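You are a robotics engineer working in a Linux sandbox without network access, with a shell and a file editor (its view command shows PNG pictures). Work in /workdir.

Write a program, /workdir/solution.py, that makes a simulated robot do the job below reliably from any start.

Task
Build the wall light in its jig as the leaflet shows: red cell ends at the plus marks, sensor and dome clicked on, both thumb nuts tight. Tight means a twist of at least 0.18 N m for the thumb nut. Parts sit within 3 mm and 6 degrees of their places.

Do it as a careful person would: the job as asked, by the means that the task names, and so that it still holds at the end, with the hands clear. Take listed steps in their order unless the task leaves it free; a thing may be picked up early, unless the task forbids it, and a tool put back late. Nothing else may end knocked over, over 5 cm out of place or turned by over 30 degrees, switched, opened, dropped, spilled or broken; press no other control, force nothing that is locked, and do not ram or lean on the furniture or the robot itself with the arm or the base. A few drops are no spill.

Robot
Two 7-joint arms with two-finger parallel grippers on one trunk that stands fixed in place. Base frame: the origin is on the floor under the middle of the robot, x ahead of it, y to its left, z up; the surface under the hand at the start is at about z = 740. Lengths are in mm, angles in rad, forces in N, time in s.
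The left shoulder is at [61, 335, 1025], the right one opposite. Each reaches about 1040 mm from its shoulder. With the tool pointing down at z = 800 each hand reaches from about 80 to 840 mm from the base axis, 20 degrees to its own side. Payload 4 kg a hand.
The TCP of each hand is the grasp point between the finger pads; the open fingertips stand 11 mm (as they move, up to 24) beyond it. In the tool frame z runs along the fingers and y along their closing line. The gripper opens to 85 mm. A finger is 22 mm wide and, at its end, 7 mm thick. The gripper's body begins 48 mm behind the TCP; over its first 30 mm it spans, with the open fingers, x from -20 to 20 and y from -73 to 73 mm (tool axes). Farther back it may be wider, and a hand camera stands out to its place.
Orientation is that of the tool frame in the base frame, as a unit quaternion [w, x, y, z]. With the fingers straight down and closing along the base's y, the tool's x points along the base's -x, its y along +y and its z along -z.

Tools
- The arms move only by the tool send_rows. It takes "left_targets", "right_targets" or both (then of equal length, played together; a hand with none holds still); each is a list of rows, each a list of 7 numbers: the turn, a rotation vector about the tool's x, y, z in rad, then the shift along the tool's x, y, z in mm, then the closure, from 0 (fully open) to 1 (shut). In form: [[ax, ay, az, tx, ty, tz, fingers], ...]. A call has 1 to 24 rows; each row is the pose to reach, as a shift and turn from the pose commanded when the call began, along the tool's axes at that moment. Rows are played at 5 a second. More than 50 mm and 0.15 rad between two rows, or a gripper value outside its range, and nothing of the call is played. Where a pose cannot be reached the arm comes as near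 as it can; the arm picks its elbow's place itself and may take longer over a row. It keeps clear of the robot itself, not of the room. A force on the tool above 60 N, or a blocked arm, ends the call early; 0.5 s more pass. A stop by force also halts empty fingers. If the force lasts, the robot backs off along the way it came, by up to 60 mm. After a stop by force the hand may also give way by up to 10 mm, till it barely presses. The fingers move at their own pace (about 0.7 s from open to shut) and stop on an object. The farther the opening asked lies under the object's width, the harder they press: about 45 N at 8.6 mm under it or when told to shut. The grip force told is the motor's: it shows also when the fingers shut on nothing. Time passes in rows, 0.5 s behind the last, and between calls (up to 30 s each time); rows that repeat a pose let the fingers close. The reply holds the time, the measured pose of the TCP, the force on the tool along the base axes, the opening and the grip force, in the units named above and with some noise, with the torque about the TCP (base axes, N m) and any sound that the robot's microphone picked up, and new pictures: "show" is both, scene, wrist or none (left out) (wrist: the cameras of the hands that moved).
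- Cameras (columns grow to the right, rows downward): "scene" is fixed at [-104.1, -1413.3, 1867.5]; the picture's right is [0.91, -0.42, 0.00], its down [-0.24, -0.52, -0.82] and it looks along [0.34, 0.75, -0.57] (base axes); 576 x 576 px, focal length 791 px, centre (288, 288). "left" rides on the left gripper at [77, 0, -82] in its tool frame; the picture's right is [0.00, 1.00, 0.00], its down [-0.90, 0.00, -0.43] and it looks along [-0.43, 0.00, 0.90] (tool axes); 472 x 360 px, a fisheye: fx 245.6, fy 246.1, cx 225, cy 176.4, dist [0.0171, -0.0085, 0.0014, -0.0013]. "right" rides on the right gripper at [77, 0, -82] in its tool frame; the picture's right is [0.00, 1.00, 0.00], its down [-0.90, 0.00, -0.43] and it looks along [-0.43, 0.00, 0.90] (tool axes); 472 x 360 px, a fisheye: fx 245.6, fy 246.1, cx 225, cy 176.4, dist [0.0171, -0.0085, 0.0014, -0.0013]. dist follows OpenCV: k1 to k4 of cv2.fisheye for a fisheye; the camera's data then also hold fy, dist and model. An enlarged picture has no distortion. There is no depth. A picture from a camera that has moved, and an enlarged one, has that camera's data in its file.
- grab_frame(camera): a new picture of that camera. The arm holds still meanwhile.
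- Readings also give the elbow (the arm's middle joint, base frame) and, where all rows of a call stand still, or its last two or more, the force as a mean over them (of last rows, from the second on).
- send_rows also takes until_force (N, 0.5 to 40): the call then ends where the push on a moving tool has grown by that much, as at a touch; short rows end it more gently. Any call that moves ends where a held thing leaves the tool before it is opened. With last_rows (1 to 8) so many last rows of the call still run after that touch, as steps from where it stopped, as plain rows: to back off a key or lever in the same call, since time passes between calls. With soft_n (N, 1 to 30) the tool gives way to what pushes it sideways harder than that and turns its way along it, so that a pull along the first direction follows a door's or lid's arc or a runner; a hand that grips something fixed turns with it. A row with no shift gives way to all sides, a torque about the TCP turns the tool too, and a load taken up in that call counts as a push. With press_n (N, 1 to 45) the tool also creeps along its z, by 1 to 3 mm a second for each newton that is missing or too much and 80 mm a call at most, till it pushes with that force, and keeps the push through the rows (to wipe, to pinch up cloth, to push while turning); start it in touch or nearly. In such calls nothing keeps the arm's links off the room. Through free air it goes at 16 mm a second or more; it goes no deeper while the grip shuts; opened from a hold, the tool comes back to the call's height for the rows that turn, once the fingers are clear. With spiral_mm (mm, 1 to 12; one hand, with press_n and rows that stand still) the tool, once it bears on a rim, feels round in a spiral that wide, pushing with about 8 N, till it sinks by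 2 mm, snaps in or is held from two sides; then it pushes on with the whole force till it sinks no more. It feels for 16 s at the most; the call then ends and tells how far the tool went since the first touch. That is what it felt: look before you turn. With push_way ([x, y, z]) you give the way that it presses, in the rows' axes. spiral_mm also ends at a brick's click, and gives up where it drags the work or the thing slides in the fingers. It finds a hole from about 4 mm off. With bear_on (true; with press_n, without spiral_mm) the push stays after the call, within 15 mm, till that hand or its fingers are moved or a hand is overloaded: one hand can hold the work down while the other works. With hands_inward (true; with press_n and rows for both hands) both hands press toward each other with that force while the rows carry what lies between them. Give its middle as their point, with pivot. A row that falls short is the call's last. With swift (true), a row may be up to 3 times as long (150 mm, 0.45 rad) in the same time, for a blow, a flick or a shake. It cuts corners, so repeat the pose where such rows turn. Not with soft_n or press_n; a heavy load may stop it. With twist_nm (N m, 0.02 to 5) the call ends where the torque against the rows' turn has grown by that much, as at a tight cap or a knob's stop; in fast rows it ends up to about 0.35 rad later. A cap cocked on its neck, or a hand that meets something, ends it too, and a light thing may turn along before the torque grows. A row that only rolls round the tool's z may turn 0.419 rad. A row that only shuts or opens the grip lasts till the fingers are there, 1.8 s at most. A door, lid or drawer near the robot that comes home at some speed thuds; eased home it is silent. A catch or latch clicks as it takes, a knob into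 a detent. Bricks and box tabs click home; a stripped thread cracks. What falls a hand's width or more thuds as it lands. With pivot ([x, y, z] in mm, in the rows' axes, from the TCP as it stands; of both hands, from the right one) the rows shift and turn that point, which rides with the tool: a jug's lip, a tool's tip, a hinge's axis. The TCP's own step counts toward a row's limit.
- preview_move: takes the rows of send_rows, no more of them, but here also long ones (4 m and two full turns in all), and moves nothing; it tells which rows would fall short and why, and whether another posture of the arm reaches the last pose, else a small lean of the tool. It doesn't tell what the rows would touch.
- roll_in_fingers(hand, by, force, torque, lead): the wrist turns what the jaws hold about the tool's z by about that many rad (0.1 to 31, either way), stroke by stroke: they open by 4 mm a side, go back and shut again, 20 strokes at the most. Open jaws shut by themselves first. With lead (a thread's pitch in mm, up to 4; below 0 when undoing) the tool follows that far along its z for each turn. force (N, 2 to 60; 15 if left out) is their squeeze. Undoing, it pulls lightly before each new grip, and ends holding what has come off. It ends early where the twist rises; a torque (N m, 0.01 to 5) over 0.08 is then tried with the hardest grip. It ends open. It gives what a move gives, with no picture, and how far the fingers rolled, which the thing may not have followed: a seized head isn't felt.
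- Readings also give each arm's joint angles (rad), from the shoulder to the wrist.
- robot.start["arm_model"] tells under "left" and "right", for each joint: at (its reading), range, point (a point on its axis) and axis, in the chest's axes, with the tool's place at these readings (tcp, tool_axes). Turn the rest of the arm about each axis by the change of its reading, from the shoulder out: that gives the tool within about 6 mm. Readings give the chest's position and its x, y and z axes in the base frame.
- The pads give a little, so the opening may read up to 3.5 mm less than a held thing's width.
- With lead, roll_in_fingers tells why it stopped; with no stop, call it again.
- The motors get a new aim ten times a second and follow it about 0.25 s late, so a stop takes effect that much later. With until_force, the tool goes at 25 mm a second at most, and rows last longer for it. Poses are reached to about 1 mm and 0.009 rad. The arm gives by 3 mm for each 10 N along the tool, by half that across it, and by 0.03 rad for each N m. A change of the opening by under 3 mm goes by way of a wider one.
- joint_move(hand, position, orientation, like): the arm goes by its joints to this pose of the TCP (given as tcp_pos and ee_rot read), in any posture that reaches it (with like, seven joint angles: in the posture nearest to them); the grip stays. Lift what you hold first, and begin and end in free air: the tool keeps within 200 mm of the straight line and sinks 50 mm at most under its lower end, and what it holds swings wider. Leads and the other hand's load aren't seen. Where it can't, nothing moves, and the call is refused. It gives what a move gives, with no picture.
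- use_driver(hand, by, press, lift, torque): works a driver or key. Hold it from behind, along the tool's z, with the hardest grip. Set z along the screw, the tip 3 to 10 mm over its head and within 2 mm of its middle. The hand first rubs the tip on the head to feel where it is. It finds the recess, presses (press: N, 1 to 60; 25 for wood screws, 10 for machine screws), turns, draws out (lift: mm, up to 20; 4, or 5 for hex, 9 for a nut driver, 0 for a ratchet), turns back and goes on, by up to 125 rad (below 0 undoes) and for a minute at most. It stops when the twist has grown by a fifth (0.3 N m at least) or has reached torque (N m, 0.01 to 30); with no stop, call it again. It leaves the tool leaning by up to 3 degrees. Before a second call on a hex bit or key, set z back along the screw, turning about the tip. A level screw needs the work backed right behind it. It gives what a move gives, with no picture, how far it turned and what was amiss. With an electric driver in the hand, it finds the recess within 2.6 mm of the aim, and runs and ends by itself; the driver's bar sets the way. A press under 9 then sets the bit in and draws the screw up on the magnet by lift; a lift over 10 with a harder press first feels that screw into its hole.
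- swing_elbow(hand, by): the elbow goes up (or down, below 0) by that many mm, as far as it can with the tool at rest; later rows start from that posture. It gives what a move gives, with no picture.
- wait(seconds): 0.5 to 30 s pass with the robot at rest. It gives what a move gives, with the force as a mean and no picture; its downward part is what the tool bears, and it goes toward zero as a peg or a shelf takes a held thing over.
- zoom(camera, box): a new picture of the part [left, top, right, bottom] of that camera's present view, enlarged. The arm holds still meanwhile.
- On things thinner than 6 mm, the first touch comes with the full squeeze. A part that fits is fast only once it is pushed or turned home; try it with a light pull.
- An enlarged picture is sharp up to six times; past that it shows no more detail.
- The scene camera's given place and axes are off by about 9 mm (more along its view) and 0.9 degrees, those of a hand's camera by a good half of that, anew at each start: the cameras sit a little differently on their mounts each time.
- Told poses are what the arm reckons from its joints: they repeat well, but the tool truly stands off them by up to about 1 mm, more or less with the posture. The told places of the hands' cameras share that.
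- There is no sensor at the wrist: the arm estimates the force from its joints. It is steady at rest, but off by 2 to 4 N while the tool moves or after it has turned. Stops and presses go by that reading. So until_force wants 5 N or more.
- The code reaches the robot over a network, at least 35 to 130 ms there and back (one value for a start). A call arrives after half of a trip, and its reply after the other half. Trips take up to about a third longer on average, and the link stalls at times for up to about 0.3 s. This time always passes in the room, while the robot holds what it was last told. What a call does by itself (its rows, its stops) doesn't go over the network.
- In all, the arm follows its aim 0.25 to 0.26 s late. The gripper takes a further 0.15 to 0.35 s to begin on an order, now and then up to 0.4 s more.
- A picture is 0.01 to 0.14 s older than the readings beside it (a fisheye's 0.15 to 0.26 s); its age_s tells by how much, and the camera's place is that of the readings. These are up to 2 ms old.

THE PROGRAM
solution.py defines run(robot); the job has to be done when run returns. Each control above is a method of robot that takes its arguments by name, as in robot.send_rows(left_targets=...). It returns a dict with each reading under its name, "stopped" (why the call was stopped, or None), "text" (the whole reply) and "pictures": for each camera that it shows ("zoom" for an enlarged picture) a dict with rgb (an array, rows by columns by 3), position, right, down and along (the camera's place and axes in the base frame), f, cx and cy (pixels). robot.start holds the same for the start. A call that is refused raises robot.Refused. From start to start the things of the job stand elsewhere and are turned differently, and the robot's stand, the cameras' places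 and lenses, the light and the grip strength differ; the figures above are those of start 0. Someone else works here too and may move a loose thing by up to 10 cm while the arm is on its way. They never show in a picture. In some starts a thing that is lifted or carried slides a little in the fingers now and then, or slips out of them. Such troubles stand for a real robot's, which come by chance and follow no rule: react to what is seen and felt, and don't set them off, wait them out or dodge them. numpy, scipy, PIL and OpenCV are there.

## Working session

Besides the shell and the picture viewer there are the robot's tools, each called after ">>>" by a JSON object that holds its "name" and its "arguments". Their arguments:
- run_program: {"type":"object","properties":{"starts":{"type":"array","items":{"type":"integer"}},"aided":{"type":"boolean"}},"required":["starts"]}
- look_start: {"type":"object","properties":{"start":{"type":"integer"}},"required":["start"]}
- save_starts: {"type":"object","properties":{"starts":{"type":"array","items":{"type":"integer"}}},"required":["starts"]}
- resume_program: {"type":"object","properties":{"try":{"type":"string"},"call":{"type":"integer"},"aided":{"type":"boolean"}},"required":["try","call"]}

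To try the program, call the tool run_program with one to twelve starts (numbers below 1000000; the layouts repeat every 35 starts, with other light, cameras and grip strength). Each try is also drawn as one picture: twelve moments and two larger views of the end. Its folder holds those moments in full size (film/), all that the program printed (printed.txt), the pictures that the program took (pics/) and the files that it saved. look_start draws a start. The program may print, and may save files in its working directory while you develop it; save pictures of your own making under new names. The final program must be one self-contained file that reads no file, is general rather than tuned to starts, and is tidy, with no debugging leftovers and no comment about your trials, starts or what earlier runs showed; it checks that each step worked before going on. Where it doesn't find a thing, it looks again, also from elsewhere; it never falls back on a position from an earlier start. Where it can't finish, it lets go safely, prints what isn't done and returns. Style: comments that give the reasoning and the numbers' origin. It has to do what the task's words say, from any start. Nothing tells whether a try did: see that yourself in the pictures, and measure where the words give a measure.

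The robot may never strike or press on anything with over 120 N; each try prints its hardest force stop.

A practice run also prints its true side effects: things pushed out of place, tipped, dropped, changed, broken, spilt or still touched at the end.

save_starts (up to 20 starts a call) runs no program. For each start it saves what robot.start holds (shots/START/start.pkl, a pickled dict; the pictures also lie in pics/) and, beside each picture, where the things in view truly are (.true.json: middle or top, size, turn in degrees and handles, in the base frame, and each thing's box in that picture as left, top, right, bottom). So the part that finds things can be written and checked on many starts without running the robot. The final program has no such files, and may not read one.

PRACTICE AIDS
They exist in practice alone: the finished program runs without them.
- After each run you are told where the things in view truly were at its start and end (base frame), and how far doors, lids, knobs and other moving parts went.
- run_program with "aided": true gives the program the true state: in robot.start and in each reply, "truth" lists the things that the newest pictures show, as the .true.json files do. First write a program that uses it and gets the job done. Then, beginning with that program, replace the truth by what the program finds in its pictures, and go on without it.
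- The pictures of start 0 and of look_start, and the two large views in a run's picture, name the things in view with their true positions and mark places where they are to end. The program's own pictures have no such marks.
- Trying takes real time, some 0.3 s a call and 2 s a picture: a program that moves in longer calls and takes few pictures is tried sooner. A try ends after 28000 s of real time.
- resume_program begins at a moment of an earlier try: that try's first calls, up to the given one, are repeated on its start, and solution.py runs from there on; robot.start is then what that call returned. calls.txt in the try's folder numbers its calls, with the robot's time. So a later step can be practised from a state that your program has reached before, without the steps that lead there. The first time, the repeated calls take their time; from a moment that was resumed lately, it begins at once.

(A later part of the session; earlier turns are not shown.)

```bash
cd /workdir; cat src/01_geometry.py src/07_bench.py; cat dev/t13.py dev/t30.py
```

```text
"""Build the sensor wall light in its jig, in the order of the leaflet.

Every part has a model of its edges. The hand cameras first find the parts by colour and outline,
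then the model is fitted to a close-up: before the grip, in the hand above the seat, and in the seat
after letting go. Lengths are in mm, angles in rad, forces in N; a pose is a 4 x 4 matrix.
"""
import contextlib
import functools
import itertools
import re
import typing

import cv2
import numpy as np
from numpy.linalg import inv, norm
from scipy import ndimage, sparse
from scipy.spatial import cKDTree
from scipy.spatial.transform import Rotation

UP = np.array([0.0, 0.0, 1.0])


# ---------------------------------------------------------------------------------------- geometry

def pose(shift=(0, 0, 0), turn=(0, 0, 0)):
    """A pose from a position and a rotation, which is a vector or a matrix."""
    turn = np.array(turn, float)
    T = np.eye(4)
    T[:3, :3] = turn if turn.ndim == 2 else cv2.Rodrigues(turn)[0]
    T[:3, 3] = shift
    return T


def flat(x=0.0, y=0.0, z=0.0, yaw=0.0):
    return pose((x, y, z), (0, 0, yaw))


def nudge(six):
    return pose(six[:3], six[3:6])


def raised(T, height):
    return flat(z=height) @ T


def apply(T, points):
    """Points carried by a pose, or by each of a stack of poses."""
    points = np.asarray(points, float)
    if T.ndim == 2:
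        return points @ T[:3, :3].T + T[:3, 3]
    return points @ T[:, :3, :3].transpose(0, 2, 1) + T[:, None, :3, 3]


def unit(v):
    return v / (norm(v, axis=-1, keepdims=True) + 1e-12)


def wrap(angle, period=2 * np.pi):
    return (angle + period / 2) % period - period / 2


def turn_of(T):
    return Rotation.from_matrix(T[:3, :3]).as_rotvec()


def swing(a, b):
    """The shortest turn that takes direction a to direction b."""
    axis = np.cross(a, b)
    return unit(axis) * np.arctan2(norm(axis), np.dot(a, b))


def yaw_of(T):
    return np.arctan2(T[1, 0], T[0, 0])


def tilt_of(T):
    return np.arccos(np.clip(T[2, 2], -1, 1))


def tipped(T):
    return tilt_of(T) > 0.25  # a cell that lies askew on its rack has up to 0.2


def close(a, b, distance, angle):
    return norm(a[:3, 3] - b[:3, 3]) < distance and norm(turn_of(inv(a) @ b)) < angle


def ramp(value, zero, one):
    return np.clip((value - zero) / (one - zero), 0, 1)


def rect(length, width, z, x=0.0, y=0.0):
    return np.array([[x + a * length / 2, y + b * width / 2, z] for a, b in ((1, -1), (1, 1), (-1, 1), (-1, -1))])


def disc(diameter, z, x=0.0, y=0.0, n=32):
    """A polygon whose sides touch the circle, since edges are sampled at the middle of the sides."""
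    a = np.arange(n) * 2 * np.pi / n
    r = diameter / 2 / np.cos(np.pi / n)
    return np.c_[x + r * np.cos(a), y + r * np.sin(a), np.full(n, z)]


class Chart:
    """A grid over a part of the bench: rows run along x, columns along y."""

    def __init__(self, low, high, cell):
        self.low, self.cell = np.array(low[:2], float), cell
        self.size = tuple(4 * np.ceil((high[:2] - self.low) / cell / 4).astype(int))

    def points(self, z):
        return np.dstack([np.moveaxis(np.indices(self.size), 0, -1) * self.cell + self.low, np.full(self.size, z)])

    def fill(self, image, points, value):
        corners = ((points[:, :2] - self.low) / self.cell * 16)[:, ::-1].round().astype(np.int32)
        cv2.fillConvexPoly(image, cv2.convexHull(corners), float(value), shift=4)

    def read(self, image, points):
        cells = np.clip(((points[..., :2] - self.low) / self.cell).round().astype(int), 0, np.array(self.size) - 1)
        return image[cells[..., 0], cells[..., 1]]


class Shape:
    """Convex solids, and points along their edges, each with the normals of the faces that meet there."""

    def __init__(self, step=1.0):
        self.step = step
        self.solids = []
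        self.edges = np.zeros((0, 4, 3))  # point, tangent, normal, normal

    def _sample(self, lines):
        counts = np.clip(np.round(norm(lines[:, 1] - lines[:, 0], axis=1) / self.step), 1, 70).astype(int)
        share = np.concatenate([(np.arange(k) + 0.5) / k for k in counts])[:, None]
        a, b, first, second = np.repeat(lines, counts, 0).transpose(1, 0, 2)
        self.edges = np.r_[self.edges, np.stack([a + share * (b - a), unit(b - a), first, second], 1)]

    def loft(self, *rings, at=None, edges=True, solid=True):
        """Add the solid through these rings, which run anticlockwise and are listed from the bottom up."""
        here = np.array(rings) if at is None else apply(at, rings)
        after = np.roll(here, -1, 1)
        sides = unit(np.cross(after[:-1] - here[:-1], here[1:] - here[:-1]))
        top = np.broadcast_to(unit(np.cross(here[0, 1] - here[0, 0], here[0, 2] - here[0, 1])), here[:1].shape)
        faces = np.concatenate([-top, sides, top])
        if edges:
            self._sample(np.stack([here, after, faces[:-1], faces[1:]], 2).reshape(-1, 4, 3))
            self._sample(np.stack([here[:-1], here[1:], sides, np.roll(sides, 1, 1)], 2).reshape(-1, 4, 3))
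        if solid:
            normals = np.r_[faces[0, :1], sides.reshape(-1, 3), faces[-1, :1]]
            through = np.r_[here[0, :1], here[:-1].reshape(-1, 3), here[-1, :1]]
            self.solids.append((normals, (normals * through).sum(1), here.reshape(-1, 3)))
        return self

    def box(self, length, width, bottom, top, x=0.0, y=0.0, **how):
        return self.loft(rect(length, width, bottom, x, y), rect(length, width, top, x, y), **how)

    def lathe(self, *profile, x=0.0, n=32, **how):
        """Add a round solid; the profile lists (diameter, height)."""
        return self.loft(*[disc(d, z, x, n=n) for d, z in profile], **how)

    def mark(self, ring, at=np.eye(4)):
        """Add an outline that lies on a face: a hole or a print."""
        ring = apply(at, ring)
        up = np.broadcast_to(at[:3, 2], ring.shape)
        self._sample(np.stack([ring, np.roll(ring, -1, 0), up, 0 * up], 1))
        return self

    def include(self, other, at):
        """Add another shape at a pose."""
        edges = other.edges @ at[:3, :3].T
        edges[:, 0] += at[:3, 3]
        self.edges = np.r_[self.edges, edges]
        for normals, offsets, corners in other.solids:
            turned = normals @ at[:3, :3].T
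            self.solids.append((turned, offsets + turned @ at[:3, 3], apply(at, corners)))

    def hides(self, points, eye):
        """Which points lie behind one of the solids, seen from the eye."""
        way = unit(eye - points)
        hidden = np.zeros(len(points), bool)
        for normals, offsets, corners in self.solids:
            middle = corners.mean(0)
            near = np.flatnonzero((way @ (eye - middle)) ** 2
                                  > ((eye - middle) ** 2).sum() - ((corners - middle) ** 2).sum(1).max())
            rate = way[near] @ normals.T
            cut = (offsets - 0.05 - points[near] @ normals.T) / np.where(abs(rate) < 1e-9, 1e-9, rate)
            hidden[near] |= np.where(rate < 0, cut, 0).max(1, initial=0) < np.where(rate >= 0, cut, 1e9).min(1)
        return hidden

    def outline(self, eye):
        """Points and tangents of the silhouettes and creases that the eye sees, and of marks not seen edge-on."""
        point, _, first, second = self.edges.transpose(1, 0, 2)
        way = unit(eye - point)
        a, b = (way * first).sum(1) > 0.12 * ~second.any(1), (way * second).sum(1) > 0
        seen = self.edges[(a != b) | (a & ((first * second).sum(1) < 0.82)), :2]
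        return seen[~self.hides(seen[:, 0], eye)]


# --------------------------------------------------------------------------------------- the bench

SHOWS = 0.3  # in a close-up a thing's edges get a support of 0.45 to 0.8 where it is, and up to 0.2 by chance


class Bench:
    """What lies where, and the looks that it takes to know."""

    def __init__(self, robot):
        self.call = Link(robot)
        self.arms = [Arm(self.call, robot.start, side) for side in ('left', 'right')]
        self.table = 740.0
        self.chart = Chart((180, -660), (1060, 720), 2)  # all that the hands can reach
        self.room_map, self.foreign = np.full(self.chart.size, 1000.0), np.zeros(self.chart.size, bool)
        self.fixed, self.loose = [], []
        self.mistaken = []  # things that a close-up didn't bear out

    def carrier(self, kind):
        return next(thing for thing in self.fixed if thing.kind is kind)

    def relief(self, spot, but=None, half=200):
        things = [thing for thing in self.fixed + self.loose if thing is not but]
        return Relief(things, spot, half, self.table, self.room)

    def room(self, points):
        """How far points are from the walls and from the leaflet, which leans back by over 0.6 of its height."""
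        return self.chart.read(self.room_map, points - np.clip(points[..., 2:] - self.table, 0, 100) * (0.6, 0, 0))

    def covers(self, thing):
        """What may hide a thing from a camera."""
        return [(other.kind.shape, other.pose) for other in self.fixed + self.loose if other is not thing
                and other.pose[2, 3] + other.kind.height > thing.pose[2, 3] + 2
                and norm(other.middle - thing.middle) < other.kind.radius + thing.kind.radius + 30]

    def measure(self, view, thing, spread, spans):
        """A thing's pose in a close-up, and the support that it has there."""
        at, support = fit([view], thing.kind.shape, thing.pose, spread, spans, self.covers(thing))
        if thing.kind is CELL:
            (plus, minus), = view.read(view.rgb, view.project(apply(at, [(26, 0, 18), (-26, 0, 18)]))[None]) @ (1, -1, 0)
            at = at @ flat(yaw=np.pi * (minus > max(plus, 0) + 25))  # the edges hardly tell which end is red
        return at, support

    def register(self, view, spot, part):
        """Correct a view's pose so that the jig and all that is seated in it, behind a loose part, show where they are
        known to be. Together they can't be taken for each other. Gives the error of arm and camera at that spot."""
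        lamp, known = Shape(), flat(*spot)
        for thing in self.fixed:
            lamp.include(thing.kind.shape, inv(known) @ thing.pose)
        seen, support = fit([view], lamp, known, (2, 2, 1, 0.002, 0.002, 0.008), (5, 5, 1.5, 0, 0, 0), [(part.kind.shape, part.pose)])
        if support < 0.6 * SHOWS:
            raise Failed('the lamp does not show in its jig as it should')
        error = seen @ inv(known)
        view.pose, view.hand = inv(error) @ view.pose, inv(error) @ view.hand
        return error

    def travel(self, arm, goal):
        arm.go(plan_travel(arm, goal, self.table + 118, self.room), swift=True)  # the fingertips pass 25 mm over the studs

    def park(self, arm):
        rest = hand_pose((400, 430 * arm.sign, self.table + 150), -0.3 * arm.sign)
        with contextlib.suppress(Failed):
            if not close(arm.pose, rest, 30, 1):
                self.travel(arm, rest)
        if not close(arm.pose, rest, 30, 1):
            arm.untangle(rest)
        elif arm.tangled:
            with contextlib.suppress(Failed):
                arm.untangle(rest)

    def clear_of(self, arm):
        """Get an arm ready to move, with the other one out of its way."""
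        for other in self.arms:
            if other is not arm or arm.tangled:
                self.park(other)

    def look_with_both(self, x, y, z, yaw, opening):
        routes = {}
        for arm in self.arms:
            arm.asked = opening
            routes[arm] = arm.line(arm.aim, hand_pose((x, arm.sign * y, z), -arm.sign * yaw), 60, 0.3)
        count = max(map(len, routes.values())) + 2
        reply = self.call('send_rows', swift=True, show='wrist', **{
            f'{arm.side}_targets': arm.rows(poses + poses[-1:] * (count - len(poses))) for arm, poses in routes.items()})
        for arm, poses in routes.items():
            arm.follow(reply, poses[-1])
        return [arm.view(reply['pictures'][arm.side]) for arm in self.arms]

    def survey(self):
        """Look over the whole bench, find how the cameras truly sit on the hands, and list the things."""
        rounds = [[arm.first_view for arm in self.arms], self.look_with_both(400, 300, 990, 2.9, 0)]
        pads = [arm.zoom(apply(arm.pose @ PAD_SIDE, PADS.edges[:, 0]), 14) for arm in self.arms]
        for arm, close_up in zip(self.arms, pads):
            arm.mount = mount_from_pads(close_up)
        rounds.append(self.look_with_both(670, 410, 960, 1.7, 85))

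        def find(wanted):
            for pair in rounds:
                for arm, view in zip(self.arms, pair):
                    view.pose = view.hand @ arm.mount
            return find_things(sum(rounds, []), wanted, self.chart, self.table)
        for x, y, yaw in ((670, 170, 1.9), (520, 200, 1.2), (400, 250, 0.5)):
            rounds.append(self.look_with_both(x, y, 960, yaw, 85))
            jigs = [jig for jig in find({JIG: 1}) if jig.score > 1.2]
            if jigs:
                break
        else:
            raise Stuck('the jig is nowhere to be seen')
        for arm, mount in zip(self.arms, calibrate([arm.mount for arm in self.arms], pads, rounds, jigs[0].pose)):
            arm.mount = mount
        found = find(KIT) + jigs
        for kind, count in KIT.items():
            (self.loose if kind in GRIPS else self.fixed).extend([thing for thing in found if thing.kind is kind][:count])
        jig = self.carrier(JIG)
        jig.pose = min(alike(JIG, jig.pose), key=lambda at: at[1, 0])  # the leaflet has the board's bay on the right
        for cell, rack in itertools.product(self.loose, self.fixed):
            if cell.kind is CELL and rack.kind is RACK and rack.covers(cell.middle, 5):
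                cell.pose = raised(cell.pose, 4)
        self.map_room(sum(rounds, []))

    def map_room(self, views):
        """What is neither mat nor a known thing is not for this job: a neighbour's kit lies at one end of the bench.
        If it is large and runs off the back of the chart, it is a leaflet's stand or a wall."""
        other = (colours(top_view(views, self.chart, self.table))['mat'] < 0.5).astype(np.uint8)
        ours = np.zeros_like(other)
        for thing in self.fixed + self.loose:
            self.chart.fill(ours, apply(thing.pose, thing.kind.corners + 8 * np.sign(thing.kind.corners)), thing.score > 1.4)
        patches = cv2.connectedComponents(cv2.morphologyEx(other & ~ours, cv2.MORPH_OPEN, np.ones((25, 25))))[1]
        beyond = self.chart.points(0)[..., 0] > 350  # nearer than this the views have gaps
        tall = np.isin(patches, patches[-1]) & (patches > 0) & beyond
        self.room_map = self.chart.cell * (ndimage.distance_transform_edt(~tall) - ndimage.distance_transform_edt(tall))
        other[ndimage.distance_transform_edt(1 - ours) * self.chart.cell < 40] = 0  # tall things smear in a top view
        self.foreign = (cv2.dilate(cv2.erode(other, None), None, iterations=6) > 0) & beyond

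    def look_down(self, spot, earlier=()):
        """Bring a camera over a spot, well away from where the earlier views were taken. Gives its arm."""
        def cost(option):
            arm, hand = option
            eye = (hand @ arm.mount)[:3, 3]
            return (arm.strain(hand) + turning(arm, arm.aim, hand) + norm(hand[:3, 3] - arm.aim[:3, 3]) / 300
                    + 6 * norm(hand[:2, 2]) + 20 * ramp(self.room(hand[:3, 3]), 130, 60)
                    + sum(15 * ramp(norm(eye - view.pose[:3, 3]), 130, 30) for view in earlier))
        arm, hand = min(((arm, hand_pose((*spot[:2], self.table), yaw, lean * np.cross(unit(spot - arm.shoulder), UP))
                          @ flat(25, 0, -200)) for arm in self.arms for yaw in np.arange(12) * np.pi / 6
                         for lean in (0, 0.25, 0.5)), key=cost)
        if cost((arm, hand)) > 40:
            raise Failed('no hand can look at that spot')
        self.clear_of(arm)
        arm.asked = 85
        self.travel(arm, hand)
        return arm

    def examine(self, kind, spot):
        """Look at a spot from two sides for a thing of this kind that isn't known yet, however it lies."""
        relief = self.relief(spot)
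        top = self.table - relief.clearance(np.r_[spot[:2], self.table], 25)
        heights = np.arange(self.table + 1, min(top, self.table + 58) + min(kind.radius, 35), 3)
        spot, views = np.r_[spot[:2], heights.mean()], []
        for _ in range(2):
            arm = self.look_down(spot, views)
            views.append(arm.zoom(spot[None], kind.radius + 45) if kind.radius < 100 else arm.frame())
        doubt = 4 + kind.radius / 50

        def possible(thing):
            """It rests on something, and is not a known thing, someone else's, or one twice looked for there in vain.
            A long part may lie across the strip's rests, or across something that has been moved."""
            points = np.r_[thing.points, apply(thing.pose, kind.corners)]
            known, mistaken = (sum(0.5 < other.kind.radius / kind.radius < 2 and norm(other.middle - thing.middle) < 8
                                   for other in others) for others in (self.fixed + self.loose, self.mistaken))
            foreign = self.chart.read(self.foreign, thing.middle) and (tilt_of(thing.pose) > 0.2 or thing.score < 1.9)
            sunk = points[:, 2].min() < self.table - doubt or self.room(thing.middle) < -5
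            afloat = relief.clearance(points, 2).min() > doubt + 14 * (kind.radius > 100)
            on_edge = kind is STRIP and abs(thing.pose[2, 2]) < 0.17  # seen so, it would fit any straight line
            return not (known or mistaken > 1 or foreign or sunk or afloat or on_edge)
        thing = locate(views, kind, spot, heights, self.covers(Thing(kind, flat(*spot[:2], self.table))), possible)
        if not thing:
            return None
        if kind is CELL and abs(thing.pose[2, 0]) < 0.9:  # its roll about its own axis is no matter
            along = thing.pose[:3, 0]
            across = unit(np.cross(UP, along))
            thing.pose = pose(thing.middle, np.c_[along, across, np.cross(along, across)]) @ flat(z=-9)
        underside = apply(thing.pose, kind.corners * (1, 1, 0))[:, 2] - self.table
        if underside.mean() < 2.5 and underside.max() < doubt:  # it stands on the mat
            thing.pose = flat(*thing.middle[:2], self.table, yaw_of(thing.pose))
        return thing

    def keep_up(self, found):
        """Someone else works here too: a loose thing that shows near its place, and not in it, has been moved."""
        def matched(thing, others):
            return any(norm(other.middle - thing.middle) < 10 for other in others)
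        for new in found:
            gone = [old for old in self.loose if old.kind is new.kind and close(old.pose, new.pose, 130, 4) and not matched(old, found)]
            if gone and new.score > 1.6 and not matched(new, self.fixed + self.loose):
                gone[0].pose = new.pose

    def search_for(self, kind, trail):
        """Find a thing that has gone astray: along its trail, then all over the mat, then on jig and rack."""
        jig = self.carrier(JIG)
        trail = np.array(trail[::-1] or [jig.middle])

        def thinned(spots, distance):
            kept = []
            for spot in spots:
                if all(norm((spot - other)[:2]) > distance for other in kept):
                    kept.append(spot)
                    yield spot

        def nearest_first(spots):
            return sorted(spots, key=lambda spot: norm((trail - spot)[:, :2], axis=1).min())

        def on_the_mat(middle):
            try:
                view, chart = self.look_down(middle).frame(), Chart(middle - 230, middle + 230, 2)
            except Failed:
                return []
            things = self.fixed + self.loose
            found = find_things([view], {sort: KIT[sort] for sort in (kind, *(old.kind for old in self.loose))}, chart, self.table)
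            self.keep_up([new for new in found if new.kind is not kind])
            upright = [new.middle for new in found if new.kind is kind and new.score > 1.3
                       and not any(old.kind is not RACK and old.covers(new.middle) for old in things)]
            strange = [spot for spot in strange_spots(view, kind, things, chart, self.table) if not self.chart.read(self.foreign, spot)]
            return nearest_first(spot for spot in upright + strange if spot[1] > self.chart.low[1] and self.room(spot) > 0)

        def suspects():
            far = []
            for middle in thinned(trail, 170):
                for spot in on_the_mat(middle):
                    if norm((trail - spot)[:, :2], axis=1).min() < 115:
                        yield spot
                    else:
                        far.append(spot)
            yield from (spot for spot in trail if any(thing.covers(spot, 10) for thing in self.fixed + self.loose))
            yield from far
            lamp = nearest_first(apply(jig.pose, [(x, 0, 0) for x in range(-125, 126, 50)]))
            yield from lamp if any(jig.covers(spot, 40) for spot in trail[:-1]) else ()
            for middle in nearest_first(np.array([(x, y, self.table) for x in (360, 680) for y in range(-450, 560, 250)])):
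                yield from on_the_mat(middle)
            yield from lamp
            yield from (apply(rack.pose, (x, y, 0)) for rack in self.fixed if rack.kind is RACK for x in (-45, 0, 45) for y in (-20, 20))
        for spot in itertools.islice(thinned(suspects(), 22 + kind.radius / 4), 40):
            with contextlib.suppress(Failed):
                thing = self.examine(kind, spot)
                if thing:
                    self.loose.append(thing)
                    return
        raise Stuck(f'a {kind.name} is nowhere to be seen')


from t import *
def redo(run,k,show=None):
    L=log(run); e=L['exams'][k]; j=Job.__new__(Job); j.table=e['table']; j.fixed=[Thing(KINDS[n],p) for n,p,f in e['things']]; j.loose=[]; j.mistaken=[]; j.foreign=np.zeros((2000,2000),bool); j.chart=Chart((180,-660),(1060,720),2); j.room_map=np.full(j.chart.size,1000.)
    vs=[vw(L,i) for i in e['views']]; it=iter(vs)
    class A: zoom=frame=lambda *a: next(it)
    j.look_down=lambda *a: A(); t0=time.time(); kind=KINDS[e['kind']]; r=j.examine(kind,e['spot'])
    tr=[(t['centre'],t['tilt']) for t in e['truth'] or [] if e['kind'].split()[-1] in t['name'] and norm(np.array(t['centre'][:2])-e['spot'][:2])<70]
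    print(run,k,e['kind'],e['spot'].round(),r and f'{r.middle.round(1)} tilt={np.degrees(tilt_of(r.pose)):.0f} m={r.score-1:.2f}',tr,f'{time.time()-t0:.0f}s',flush=True)
    if show is not None: show+=[draw(v,[(kind.shape,r.pose)] if r else []) for v in vs]
if __name__=='__main__':
    ims=[]
    for k in sys.argv[2:]: redo(sys.argv[1],int(k),ims)
    mont(ims,4,'/workdir/tmp/m.png',1)
"""t30.py RUN exam : candidates of locate"""
from t import *
import inspect, t13
src=inspect.getsource(core.locate).replace("        if support > enough and","        print(thing.middle.round(1),f'tilt={np.degrees(tilt_of(at)):.0f} yaw={np.degrees(yaw_of(at)):.0f} sup={support:.2f}/{enough:.2f} shown={shown}/{whole} ev={evidence:.0f}',possible(thing),right_colour(views,kind,at)); CANDS.append((evidence,at,views))\n        if support > enough and")
core.CANDS=[]; exec(src,core.__dict__)
def go(run,k,n=2):
    core.CANDS.clear(); t13.redo(run,k); kind=KINDS[log(run)['exams'][k]['kind']]
    return [draw(v,[(kind.shape,at)]) for e,at,vs in sorted(core.CANDS,key=lambda c:-c[0])[:n] for v in vs]
if __name__=='__main__':
    mont(go(sys.argv[1],int(sys.argv[2])),4,'/workdir/tmp/m.png',1)
```

```bash
cd /workdir; cat src/08_job.py
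```

```text
# ----------------------------------------------------------------------------------------- the job

class Step(typing.NamedTuple):
    """A part, and where it sits on its carrier. `clicks` is how many parts are clicked on once it is."""
    kind: Kind
    carrier: Kind
    x: float
    z: float
    clicks: int = 0


STEPS = [Step(CASE, JIG, 0, 0),
         Step(BOARD, CASE, 104.8, 4), *[Step(CELL, CASE, x, 4) for x in BAYS],
         Step(STRIP, CASE, 0, 25),
         Step(SENSOR, STRIP, 0, 1.6, 1),
         *[Step(CUP, STRIP, x, 1.6) for x in sorted(LEDS)],
         *[Step(LENS, STRIP, x, 9.6) for x in (-65, 65)],
         Step(HOOD, STRIP, 0, -13),
         Step(DOME, HOOD, 0, 37, 2), *[Step(NUT, HOOD, x, 37) for x in STUDS]]
PITCH = 0.8  # of an M5 thread


class Job(Bench):
    def __init__(self, robot):
        super().__init__(robot)
        self.done, self.tight = {}, set()
        self.trail = []  # where the part in hand has been
        self.disturbed = False  # whether something may have fallen on the lamp

    def seat(self, step):
        return self.carrier(step.carrier).pose @ flat(step.x, 0, step.z)

    def sits(self, thing, step):
        """Whether a thing is in its seat, with a margin to the 3 mm and 6 degrees asked, and fast if it has to be."""
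        if thing.kind is not step.kind or self.call.clicks < step.clicks or step.kind is NUT and step not in self.tight:
            return False
        off = inv(nearest_alike(step.kind, self.seat(step), thing.pose)) @ thing.pose
        return norm(off[:2, 3]) < 2.5 and abs(off[2, 3]) < 2.5 and norm(turn_of(off)) < 0.085

    # ---- taking a part

    def free_spot(self, thing):
        """Poses on an empty bit of the mat in front of the jig, which both arms reach with ease."""
        kind, jig = thing.kind, self.carrier(JIG)
        yaws = (np.pi / 2, -np.pi / 2) if kind.radius > 100 else np.arange(12) * np.pi / 6
        spots = Chart((340, -160), np.array((jig.middle[0] - 100, 140)), 10).points(self.table).reshape(-1, 3)
        outline = np.concatenate([apply(flat(yaw=yaw), kind.shape.edges[::15, 0]) for yaw in yaws])[:, :2]
        others = cKDTree(np.concatenate([other.points[:, :2] for other in self.fixed + self.loose if other is not thing]))
        room = others.query(spots[:, None, :2] + outline)[0].min(1)
        spot = spots[np.argmax(np.minimum(room, 50) - norm(spots - thing.middle, axis=1) / 50 - abs(spots[:, 1]) / 40)]
        return [flat(*spot, yaw) for yaw in yaws]

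    def easiest(self, things, step):
        """(cost, one of these things, how to take it, where to put it down if it can't go straight to the seat)."""
        options = [(np.inf, None, None, None)]
        for stop_over in (False, True):
            for thing in things:
                if stop_over:
                    seats = self.free_spot(thing)
                elif thing.kind is step.kind and not tipped(thing.pose):
                    seats = alike(step.kind, self.seat(step))
                else:
                    continue
                spot = seats[0][:3, 3]
                plan = plan_grip(self.arms, thing, self.relief(thing.middle, thing), seats, self.relief(spot, thing), stop_over)
                if plan:
                    doubt, detour = 10 * ramp(thing.score, 1.6, 1.2), 6 + 100 * (norm(spot - thing.middle) < 40)
                    options.append((plan.cost + doubt + detour * stop_over, thing, plan, seats if stop_over else None))
            if any(option[0] < (8 if step.kind.radius < 100 else 30) for option in options):
                break
        return min(options, key=lambda option: option[0])

    def choose(self, step):
        """The next move. What has fallen on the jig comes first, and so does what leaves the fingers no room."""
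        strays = [thing for thing in self.loose
                  if self.carrier(JIG).covers(thing.middle) or thing.kind is step.kind and tipped(thing.pose)]
        things = sorted(strays, key=lambda thing: thing.points[:, 2].max())[-1:]
        best = _, first, plan, _ = self.easiest(things or [thing for thing in self.loose if thing.kind is step.kind], step)
        if first and self.relief(first.middle, first).crowding(plan.hand, plan.opening) > 15:
            fingers = apply(plan.hand, hand_points(round(plan.opening))[0])
            near = [thing for thing in self.loose if thing is not first and any(thing.covers(point, 2) for point in fingers)]
            best = min(best, self.easiest(near, step), key=lambda option: option[0])
        return best[1:]

    def inspect(self, thing, plan):
        """Look at a thing from above its grip. True if it lies as planned."""
        arm, kind = plan.arm, thing.kind
        planned = thing.pose = plan.hand @ plan.hold.held
        view, level = arm.zoom(thing.points, 14), tilt_of(planned) < 0.03 and kind is not CELL
        turn = np.pi / kind.ways if kind in (BOARD, SENSOR) else 6 / kind.radius * bool(kind.ways)  # unsure from afar
        if level or kind is CELL:  # a cell may lie askew on its rack
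            spread, spans = (9, 9, 2, 0.003, 0.003, turn) if level else (9, 9, 4, 0, 0.1, turn), (10, 10, 0, 0, 0, turn)
        else:
            spread, spans = (2, 2, 2, 0.03, 0.03, 0.03), (3, 3, 3, 0, 0, 0)
        at, support = self.measure(view, thing, spread, spans)
        if kind.radius > 100:
            thing.pose = fit_lengthwise([arm.frame()], kind.shape, at, self.covers(thing))[0]
            at, support = self.measure(view, thing, (1, *spread[1:]), (2, 2, 0, 0, 0, 0.01))
        if support < SHOWS * clarity(kind, at) or not right_colour([view], kind, at):
            self.mistaken.append(Thing(kind, planned))
            raise Failed(f'the {kind.name} is not where it was seen')
        thing.pose, thing.score = view.at_height(at, planned[2, 3]) if level else at, 2.5
        return norm(apply(thing.pose, kind.corners) - apply(planned, kind.corners), axis=1).max() < 7

    def reach_for(self, thing, plan):
        arm, hand = plan.arm, thing.pose @ inv(plan.hold.held)
        if not close(arm.aim, hand, np.inf, 0.1):
            arm.move(raised(hand, HOVER - 15))
        if all(arm.lower(hand, 9) > 3 for _ in range(2)):  # far out, the force reading alone may stop it once
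            arm.shunned.append(hand)
            raise Failed(f'the fingers met something above the {thing.kind.name}')
        return hand

    def rake(self, thing, plan):
        """Draw a lens sideways: toward the hand, or away from the jig if it lies upside down."""
        arm, hand = plan.arm, self.reach_for(thing, plan)
        toward = thing.middle - self.carrier(JIG).middle if rolled_over(plan.hold.held) else -hand[:3, 2]
        way = unit(thing.pose[:3, 1] * (1, 1, 0) * (thing.pose[:2, 1] @ toward[:2]))
        arm.play([pose(way * distance) @ hand for distance in range(5, 60, 5)], until_force=8)
        thing.pose = pose(way * ((arm.pose - hand)[:3, 3] @ way - 5)) @ thing.pose  # the fingers began 5 mm behind it
        arm.move(pose(5 * UP - 6 * way) @ arm.aim)
        arm.let_go()

    def pick(self, thing, plan):
        arm, kind, hold = plan.arm, thing.kind, plan.hold
        hand = self.reach_for(thing, plan)
        arm.set_opening(hold.grip.width - 9)  # the full squeeze
        if abs(arm.width - hold.grip.width) > 4.5:
            arm.shunned.append(hand)
            raise Failed(f'the fingers closed to {arm.width:.0f} mm where the {kind.name} was')
        stray = inv(arm.pose) @ hand
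        thing.pose = arm.pose @ flat(y=-stray[1, 3]) @ stray @ hold.held  # the fingers centre it
        if not tipped(thing.pose):
            view = arm.zoom(thing.points, 6)
            spread = (2, 0.5, 1, 0.01 * (kind is not CELL), 0.005, 0.03 * bool(kind.ways))
            at, support = self.measure(view, thing, spread, (5, 1, 0, 0, 0, 0) if hold.proper else (9, 5, 0, 0, 0, 5 / kind.radius))
            if support < 0.5 * SHOWS:  # it is dark between the fingers
                raise Failed(f'the {kind.name} does not show between the fingers as it should')
            thing.pose = view.at_height(at, thing.pose[2, 3])
        arm.load, arm.held = thing, inv(arm.pose) @ thing.pose

    def carry(self, arm, goal, descend=True):
        """Take the load to a goal, or to as low above it as is safe from all sides."""
        poses = plan_carry(arm, goal, self.relief(arm.pose[:3, 3] / 2 + goal[:3, 3] / 2, arm.load, 700))
        if descend or poses[-1][2, 3] < goal[2, 3]:
            poses += plumb(poses[-1], goal[2, 3])
        try:
            arm.go(poses)
        finally:
            reached = np.argmin([norm(at[:3, 3] - arm.pose[:3, 3]) for at in poses])
            self.trail += [(at @ arm.held)[:3, 3] for at in poses[:reached + 1]]
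            arm.load.pose = arm.pose @ arm.held

    def hand_over(self, giver):
        """Pass a part that has rolled over to the other hand, which takes it from its top. Gives that arm."""
        taker, = (arm for arm in self.arms if arm is not giver)
        thing, grip = giver.load, GRIPS[giver.load.kind]
        held = holds(thing.kind)[0].held @ flat(grip.slide * np.sign(inv(giver.held)[0, 3]))
        angle, yaw = (np.pi - tilt_of(giver.held)) / 2, 0 if grip.slide else np.pi / 4  # side by side, or else crosswise

        def facing(arm, share):
            """From pointing down (0) to pointing at the spot where the hands meet (1)."""
            spot = 400, arm.sign * 150 * (1 - share) - 60, self.table + 150
            return hand_pose(spot, yaw, (-arm.sign * share * angle, 0, 0)) @ flat(z=-65 * share)

        def lean(arm, end):
            now = norm(lean_and_yaw(arm.aim)[0]) / angle
            for share in np.linspace(now, end, int(abs(end - now) * angle / 0.45) + 2)[1:]:  # in stages, to keep the elbow up
                arm.lift_elbow(50)
                arm.go(arm.line(arm.aim, facing(arm, share), 20, 0.12))
        self.carry(giver, facing(giver, 0))
        taker.asked = grip.width + 18
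        self.travel(taker, facing(taker, 0))
        try:
            for arm in (taker, giver):
                lean(arm, 1)
            goal = pose((giver.pose @ giver.held - taker.aim @ held)[:3, 3]) @ taker.aim
            taker.move(goal @ flat(z=-55))
            taker.play(taker.line(taker.aim, goal, 5, 0.1) + [goal], until_force=9)
            taker.set_opening(grip.width - 9)
            if abs(taker.width - grip.width) < 2:
                giver.load, taker.load, taker.held = None, thing, held
        finally:
            for arm in sorted(self.arms, key=lambda arm: arm.load is not None):
                if not arm.load or arm.empty:
                    arm.load = None
                    arm.set_opening(grip.width + 12)
                arm.move(arm.aim @ flat(z=-55))
            for arm in self.arms:
                lean(arm, 0)
        if not taker.load:
            raise Failed(f'the {taker.side} hand did not get hold of the {thing.kind.name}')
        self.park(giver)
        return taker

    def put_down(self, arm, spots):
        """Set the load on the mat. True if it stands on its foot then."""
        thing, spot = arm.load, spots[0][:3, 3]
        if rolled_over(arm.held):
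            arm = self.hand_over(arm)
        _, hand = plan_setting(arm, thing.kind, arm.held, arm.width, arm.pose, spots, self.relief(spot, thing))
        self.carry(arm, raised(hand, 20))
        arm.lower(hand, 6, past=1)
        thing.pose = hand @ arm.held
        arm.let_go()
        if tilt_of(thing.pose) > 0.6:  # with less it falls back
            return False
        thing.pose = flat(*thing.pose[:2, 3], self.table, yaw_of(thing.pose))
        return True

    # ---- seating a part

    def see_seat(self, view, step, part):
        """Measure a step's carrier, which has a little play on its own seat. Gives the view's error, as `register` does."""
        error, carrier = self.register(view, self.seat(step)[:3, 3], part), self.carrier(step.carrier)
        for below in (below for below in self.done if below.kind is step.carrier):
            middle = nearest_alike(below.kind, self.seat(below), carrier.pose)
            at, support = fit([view], below.kind.shape, middle, (0.7, 0.7, 0.3, 0, 0, 0.004), (1.3, 1.3, 0, 0, 0, 0), self.covers(carrier))
            if support > 0.6 * SHOWS:
                carrier.pose = raised(at, middle[2, 3] - at[2, 3])
        return error

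    def aim(self, arm, step):
        """Bring the part near its seat and measure both from one spot, so that the errors of arm and camera
        cancel. Gives the hand's pose that seats the part."""
        thing, kind, seat = arm.load, step.kind, self.seat(step)
        _, hand = plan_setting(arm, kind, arm.held, arm.width, arm.pose, alike(kind, seat), self.relief(seat[:3, 3], thing))
        above = raised(hand, GRIPS[kind].entry + 20)
        spot = apply(seat, [(x, y, 0) for x in np.linspace(-1, 1, 15) * (kind.radius + 10) for y in (-27, 27)])
        if kind.radius > 40:  # a long part would hide its seat, so it is held to one side
            sides = [flat((100 if kind is HOOD else 85) * side, -kind.radius / 3 * np.sign(hand[1, 0])) @ above for side in BOTH]
            self.carry(arm, min(sides, key=lambda at: arm.strain(at) + abs(at[0, 3] - arm.pose[0, 3]) / 100), False)
            views = [arm.zoom(thing.points, 8), arm.zoom(spot, 15)]
        else:
            self.carry(arm, above)
            views = [arm.zoom(np.r_[thing.points, spot], 4)]
        self.check_hold(arm, views[0], 8)
        error, seat = self.see_seat(views[-1], step, thing), self.seat(step)
        if kind is NUT:  # the stud has play in the hood's hole
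            seat = fit(views, STUD.shape, seat, (0.7, 0.7, 0, 0, 0, 0), (1.5, 1.5, 0, 0, 0, 0), [(NUT.shape, thing.pose)])[0]
        return nearest_alike(kind, views[-1].at_height(error @ seat, seat[2, 3]), thing.pose) @ inv(arm.held)

    def check_hold(self, arm, view, doubt):
        """Measure the part in the hand, whose ends may have slid by `doubt` mm. Its depth and pitch show poorly,
        so they are kept unless it clearly has."""
        thing, kind = arm.load, arm.load.kind
        roll, turn = kind is not CELL, 0.03 * bool(kind.ways)
        thing.pose = arm.pose @ arm.held @ flat(yaw=0 if kind.ways else yaw_of(inv(arm.held)))
        kept, support = self.measure(view, thing, (1, 0.5, 1, 0.005 * roll, 0.005, turn), None)
        # It can only slide along the pads and swivel between them.
        order = [0, 1, 2, 3, 4, 5] if abs(thing.pose[:3, 1] @ arm.pose[:3, 1]) > 0.7 else [1, 0, 2, 4, 3, 5]
        slid, better = self.measure(view, thing, np.take((5, 1, 5, 0.05 * roll, 0.2, turn), order),
                                    np.take((10, 1, 7, 0, doubt / (kind.radius + 15), 0), order))
        if max(support, better) < 0.8 * SHOWS:
            raise Failed(f'the {kind.name} does not show in the hand as it should')
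        height = np.clip(thing.pose[2, 3], kept[2, 3] - 0.8, kept[2, 3] + 0.8)  # its size tells its depth to 0.4 mm
        thing.pose = slid if better > support + 0.1 else view.at_height(kept, height)
        arm.held = inv(arm.pose) @ thing.pose

    def insert(self, arm, step, hand, radius):
        """Lower the part into its seat. Where it catches on a rim, lift it a little and try round about,
        first along the camera's view, where the aim is least sure."""
        arm.move(raised(hand, arm.aim[2, 3] - hand[2, 3]))
        allowed = 7.5 if step.kind is NUT else 1.7  # a nut slides down the stud's tip to 5 mm above the hood
        ring = apply(flat(yaw=yaw_of(hand)), disc(2 * radius, 0, n=6))[[3, 0, 2, 5, 4, 1]]
        goals = [hand, hand] + [pose(shift) @ hand for shift in ring]
        goals += [hand @ flat(yaw=side * radius / step.kind.radius) for side in BOTH if step.kind.ways]
        gap = None
        for goal in goals:
            if gap and step.kind is STRIP:  # it has 0.5 mm of play on the studs' shanks: slide it over their shoulders
                arm.play(arm.line(raised(arm.aim, -1.5), raised(goal, gap - 1.5), 0.5, 0.004))
            elif gap:
                arm.move(raised(goal, gap + 2.5))
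            gap = arm.lower(goal, 9 if step.clicks else 7, past=5 if step.clicks else 2)
            if step.kind is NUT and gap < allowed:  # on the very edge of the tip it dips and springs back
                gap = arm.lower(goal, 7)
            if arm.empty or (self.call.clicks >= step.clicks if step.clicks else gap < allowed):
                return True
        # A part that caught at one end has swivelled in the fingers: lift it well clear, and see how it hangs.
        arm.go(plumb(arm.aim, hand[2, 3] + 1.5 * GRIPS[step.kind].entry + 15, 10))
        arm.load.pose = arm.pose @ arm.held
        self.check_hold(arm, arm.zoom(arm.load.points, 20), 8 + GRIPS[step.kind].entry / 2)
        return False

    def screw(self, arm, step):
        """Run the nut down till it is tight, which takes some 38 rad. Then add a margin, as far as the pads hold."""
        arm.load = None  # from here on it must not be lifted: the lamp would come with it
        self.tight.discard(step)
        for _ in range(6):
            why = arm.roll(31, torque=0.21, lead=PITCH)
            if 'twist' in why:
                arm.roll(0.4, torque=0.3)
                self.tight.add(step)
                return
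            if 'nothing' in why:
                break
        raise Failed(f"the nut did not come tight: {why or 'it turns on and on'}")

    def look_at_seat(self, arm, thing, step):
        """Measure a part and its carrier in one close-up. True if the part shows there."""
        kind, thing.pose = step.kind, nearest_alike(step.kind, self.seat(step), thing.pose)
        view = arm.zoom(thing.points, 18)
        self.see_seat(view, step, thing)
        spread = (2, 2, 1, 0.03 * (kind is not CELL), 0.03, 0.05 * bool(kind.ways))
        thing.pose, support = self.measure(view, thing, spread, (3, 3, 1, 0, 0, 0))
        return support > SHOWS

    def place(self, arm, step):
        thing, seat = arm.load, self.seat(step)
        if step.kind is NUT and close(thing.pose, seat, 8, np.inf):  # it is on its thread, and may be cocked
            arm.load = None
            arm.roll(-np.pi)
        elif not any(self.insert(arm, step, self.aim(arm, step), radius) for radius in (0.8, 1.6)):
            raise Failed(f'the {step.kind.name} does not go into its seat')
        self.trail.append(seat[:3, 3])
        thing.pose = arm.pose @ arm.held
        if step.kind is NUT and not (arm.load and arm.empty):
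            self.screw(arm, step)
            thing.pose = self.seat(step)
        arm.let_go()
        if not self.look_at_seat(arm, thing, step):
            raise Failed(f'the {step.kind.name} does not show in its seat')

    # ---- mishaps

    def recover(self, arm, thing):
        """Set down what is still in the hand, and look anew at where and how the part lies."""
        self.disturbed |= any(self.carrier(JIG).covers(spot, thing.kind.radius) for spot in self.trail)
        if arm.load and not arm.empty:
            with contextlib.suppress(Failed):
                self.put_down(arm, self.free_spot(thing))
        if arm.load and not arm.empty:
            arm.lower(raised(arm.aim, self.table - thing.points[:, 2].min()), 6)
        arm.let_go()
        self.find_again(thing, self.trail)

    def find_again(self, thing, trail):
        self.loose.remove(thing)
        self.search_for(thing.kind, trail)

    def undo(self, step):
        """Count a part as loose again, with all that lies on it."""
        thing = self.done[step]
        for other in STEPS[STEPS.index(step):]:
            upper = self.done.get(other)
            if upper and (upper.covers(thing.middle) or thing.covers(upper.middle)):
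                if other in self.tight or self.call.clicks >= other.clicks > 0:
                    raise Stuck(f'the {step.kind.name} is out of place, and the {other.kind.name} is already fast')
                self.fixed.remove(upper)
                self.loose.append(self.done.pop(other))

    def review(self):
        """After a fall on the lamp, see whether the parts that lie open are still in their seats."""
        self.disturbed = False
        for step, thing in list(self.done.items()):
            above = [self.done[other] for other in STEPS[STEPS.index(step) + 1:] if other in self.done]
            if step.kind in (BOARD, CELL, CUP, LENS) and not any(other.covers(thing.middle) for other in above):
                if not (self.look_at_seat(self.look_down(thing.middle), thing, step) and self.sits(thing, step)):
                    print(f'A {step.kind.name} has left its seat.')
                    self.undo(step)
                    self.find_again(thing, [thing.middle])

    def attempt(self, step):
        """Move one thing, toward getting this step done."""
        if self.disturbed and not any(self.carrier(JIG).covers(thing.middle) for thing in self.loose):
            self.review()
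            return
        thing, plan, spots = self.choose(step)
        if not thing:
            self.loose = [thing for thing in self.loose if thing.kind is not step.kind]
            self.search_for(step.kind, [])
            return
        self.clear_of(plan.arm)
        plan.arm.asked, self.trail = plan.opening, [thing.middle]
        self.travel(plan.arm, raised(plan.hand, HOVER))
        try:
            if not self.inspect(thing, plan):
                return
            if plan.hold.grip is RAKE:
                self.rake(thing, plan)
                return
            self.pick(thing, plan)
            if not spots:
                self.place(plan.arm, step)
            elif not self.put_down(plan.arm, spots):
                self.find_again(thing, [thing.middle])
        except Failed as trouble:
            print(f'Trying again: {trouble}.')
            self.recover(next((arm for arm in self.arms if arm.load), plan.arm), thing)

    def next_step(self):
        for step in STEPS:
            if step in self.done and self.call.clicks < step.clicks:
                print(f'The {step.kind.name} has popped off.')
                self.undo(step)
            if step not in self.done:
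                thing = next((thing for thing in self.loose if self.sits(thing, step)), None)
                if not thing:
                    return step
                self.loose.remove(thing)
                self.fixed.append(thing)
                self.done[step] = thing
        return None

    def build(self):
        self.survey()
        tries = dict.fromkeys(STEPS, 0)
        while step := self.next_step():
            tries[step] += 1
            if tries[step] > 14:
                raise Stuck(f'the {step.kind.name} would not go in place')
            try:
                self.attempt(step)
            except Failed as trouble:
                print(f'Trying again: {trouble}.')

    def withdraw(self):
        for arm in self.arms:
            with contextlib.suppress(Failed, Stuck):
                if arm.load:
                    self.put_down(arm, self.free_spot(arm.load))
            with contextlib.suppress(Failed):
                self.park(arm)


def run(robot):
    job = Job(robot)
    try:
        job.build()
        print('The wall light is built.')
    except (Failed, Stuck) as trouble:
        print(f'Giving up: {trouble}. Not done:', ', '.join(step.kind.name for step in STEPS if step not in job.done))
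    job.withdraw()
```

```bash
cd /workdir/dev; for k in 9 10 11; do python t30.py 048_start42 $k; done
```

```text
[521.9 269.  746. ] tilt=10 yaw=4 sup=0.17/0.35 shown=603/632 ev=40 True True
[521.2 271.9 737.5] tilt=150 yaw=-60 sup=0.16/0.17 shown=153/675 ev=9 False True
[522.2 271.3 736.2] tilt=164 yaw=-60 sup=0.18/0.17 shown=60/682 ev=5 False True
[520.1 271.6 736.5] tilt=149 yaw=-30 sup=0.18/0.17 shown=105/677 ev=8 False True
[521.1 273.2 737.7] tilt=139 yaw=-54 sup=0.21/0.17 shown=155/662 ev=16 False True
[522.2 269.7 735.3] tilt=179 yaw=180 sup=0.00/0.17 shown=0/674 ev=-0 False True
[521.4 274.  739.5] tilt=43 yaw=-40 sup=0.20/0.17 shown=327/657 ev=33 False True
[522.6 274.5 738.7] tilt=136 yaw=-73 sup=0.18/0.17 shown=215/667 ev=18 False False
[522.7 273.  738.4] tilt=146 yaw=-90 sup=0.13/0.17 shown=193/669 ev=6 False True
[517.8 277.3 737.7] tilt=52 yaw=-64 sup=0.21/0.17 shown=246/666 ev=28 False True
[521.4 270.9 737. ] tilt=28 yaw=-89 sup=0.23/0.17 shown=185/632 ev=24 False True
[522.8 272.8 739.5] tilt=169 yaw=-120 sup=0.09/0.17 shown=203/682 ev=-3 False True
[520.6 273.9 738.8] tilt=33 yaw=-60 sup=0.17/0.17 shown=282/632 ev=21 False True
[521.1 273.3 738.3] tilt=14 yaw=-60 sup=0.15/0.35 shown=340/632 ev=16 False True
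[521.4 271.4 741.4] tilt=141 yaw=-32 sup=0.11/0.17 shown=344/668 ev=4 False True
[523.5 271.1 743.3] tilt=27 yaw=-119 sup=0.20/0.17 shown=578/632 ev=58 False True
[522.7 270.4 743.4] tilt=18 yaw=-5 sup=0.18/0.17 shown=522/636 ev=39 False True
[520.7 270.  735.4] tilt=162 yaw=0 sup=0.12/0.17 shown=32/608 ev=1 False True
[521.7 271.3 737.1] tilt=33 yaw=-30 sup=0.19/0.17 shown=218/632 ev=19 False True
[523.7 271.1 743.4] tilt=28 yaw=-123 sup=0.21/0.17 shown=580/632 ev=65 False True
[522.8 271.5 739.7] tilt=171 yaw=-179 sup=0.15/0.17 shown=198/680 ev=10 False True
048_start42 9 thumb nut [527. 264. 740.] None [] 2s
[520.  268.6 754. ] tilt=5 yaw=3 sup=0.24/0.35 shown=632/632 ev=85 True True
[520.1 269.4 737.2] tilt=154 yaw=-31 sup=0.22/0.17 shown=140/679 ev=17 False True
[520.5 273.9 740.5] tilt=132 yaw=-51 sup=0.22/0.17 shown=306/669 ev=36 False False
[519.7 267.5 757.8] tilt=174 yaw=-63 sup=0.20/0.17 shown=666/676 ev=66 True True
[521.4 271.5 739.6] tilt=154 yaw=-59 sup=0.17/0.17 shown=280/677 ev=20 False True
[519.7 267.8 758.3] tilt=174 yaw=177 sup=0.21/0.17 shown=669/677 ev=76 True True
[520.1 264.8 750.2] tilt=21 yaw=65 sup=0.23/0.17 shown=634/640 ev=82 True True
[517.9 275.3 739.9] tilt=44 yaw=-42 sup=0.18/0.17 shown=345/661 ev=28 False True
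[520.5 275.1 739.8] tilt=33 yaw=-60 sup=0.19/0.17 shown=356/647 ev=34 False True
[519.  268.4 754.5] tilt=17 yaw=-15 sup=0.26/0.17 shown=646/652 ev=105 True True
[519.  267.5 753.3] tilt=26 yaw=1 sup=0.23/0.17 shown=636/636 ev=80 True True
[520.4 278.6 738.9] tilt=46 yaw=-64 sup=0.22/0.17 shown=300/660 ev=36 False True
[519.3 268.4 754.2] tilt=13 yaw=-55 sup=0.27/0.35 shown=626/636 ev=109 True True
[521.4 273.  741.3] tilt=151 yaw=-90 sup=0.12/0.17 shown=379/676 ev=7 False False
[519.9 267.6 757.9] tilt=172 yaw=-118 sup=0.20/0.17 shown=673/679 ev=64 True True
[520.  268.6 754. ] tilt=5 yaw=3 sup=0.24/0.35 shown=632/632 ev=85 True True
[520.4 270.3 739.6] tilt=146 yaw=-35 sup=0.18/0.17 shown=287/664 ev=23 False True
[518.4 267.  751.4] tilt=39 yaw=-21 sup=0.21/0.17 shown=643/648 ev=69 True True
[520.9 274.9 739.3] tilt=132 yaw=-75 sup=0.24/0.17 shown=235/669 ev=33 False False
[519.  268.1 754.4] tilt=21 yaw=16 sup=0.25/0.17 shown=636/636 ev=93 True True
[520.7 273.1 738. ] tilt=48 yaw=-87 sup=0.28/0.17 shown=225/662 ev=41 False True
048_start42 10 thumb nut [487. 263. 740.] [519.  268.4 754.5] tilt=17 m=0.53 [] 2s
[423.9   4.2 741.7] tilt=17 yaw=-6 sup=0.22/0.17 shown=636/636 ev=77 False True
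[423.5   4.7 742.4] tilt=23 yaw=-57 sup=0.21/0.17 shown=632/632 ev=72 False True
[424.4   2.9 745.8] tilt=172 yaw=177 sup=0.16/0.17 shown=675/675 ev=41 True True
[423.6   5.2 742.8] tilt=39 yaw=-64 sup=0.22/0.17 shown=632/632 ev=74 False True
[423.    4.8 745.3] tilt=51 yaw=-50 sup=0.25/0.17 shown=632/632 ev=96 False True
[424.8   4.5 743.3] tilt=21 yaw=-128 sup=0.18/0.17 shown=636/636 ev=49 False True
[423.9   4.2 741.7] tilt=17 yaw=-6 sup=0.22/0.17 shown=636/636 ev=77 False True
[424.2   3.7 745. ] tilt=158 yaw=-61 sup=0.20/0.17 shown=671/671 ev=65 False True
[424.    3.2 744.7] tilt=18 yaw=1 sup=0.23/0.17 shown=636/636 ev=82 False True
[425.2   4.7 742.9] tilt=159 yaw=-121 sup=0.20/0.17 shown=660/660 ev=67 False True
[423.9   3.3 742.4] tilt=172 yaw=66 sup=0.19/0.17 shown=674/674 ev=63 False True
[423.9   5.3 743.9] tilt=33 yaw=-78 sup=0.19/0.17 shown=632/632 ev=59 False True
[424.9   2.8 746.2] tilt=178 yaw=114 sup=0.15/0.17 shown=682/682 ev=34 True True
[425.4   4.1 742.9] tilt=172 yaw=177 sup=0.20/0.17 shown=679/679 ev=66 False True
[423.4   5.  744.7] tilt=48 yaw=-62 sup=0.24/0.17 shown=632/632 ev=87 False True
[423.5   5.1 743. ] tilt=38 yaw=-32 sup=0.21/0.17 shown=632/632 ev=70 False True
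[424.8   4.6 742.7] tilt=152 yaw=-122 sup=0.15/0.17 shown=676/676 ev=34 False True
[424.6   3.3 746. ] tilt=150 yaw=-58 sup=0.16/0.17 shown=679/679 ev=39 False True
[423.1   6.1 740.8] tilt=50 yaw=-14 sup=0.23/0.17 shown=632/632 ev=80 False True
[424.8   4.3 743.9] tilt=28 yaw=-128 sup=0.19/0.17 shown=636/636 ev=54 False True
[426.4   4.3 739. ] tilt=136 yaw=-28 sup=0.16/0.17 shown=684/684 ev=41 False True
048_start42 11 thumb nut [425.  -1. 748.] None [] 2s
```

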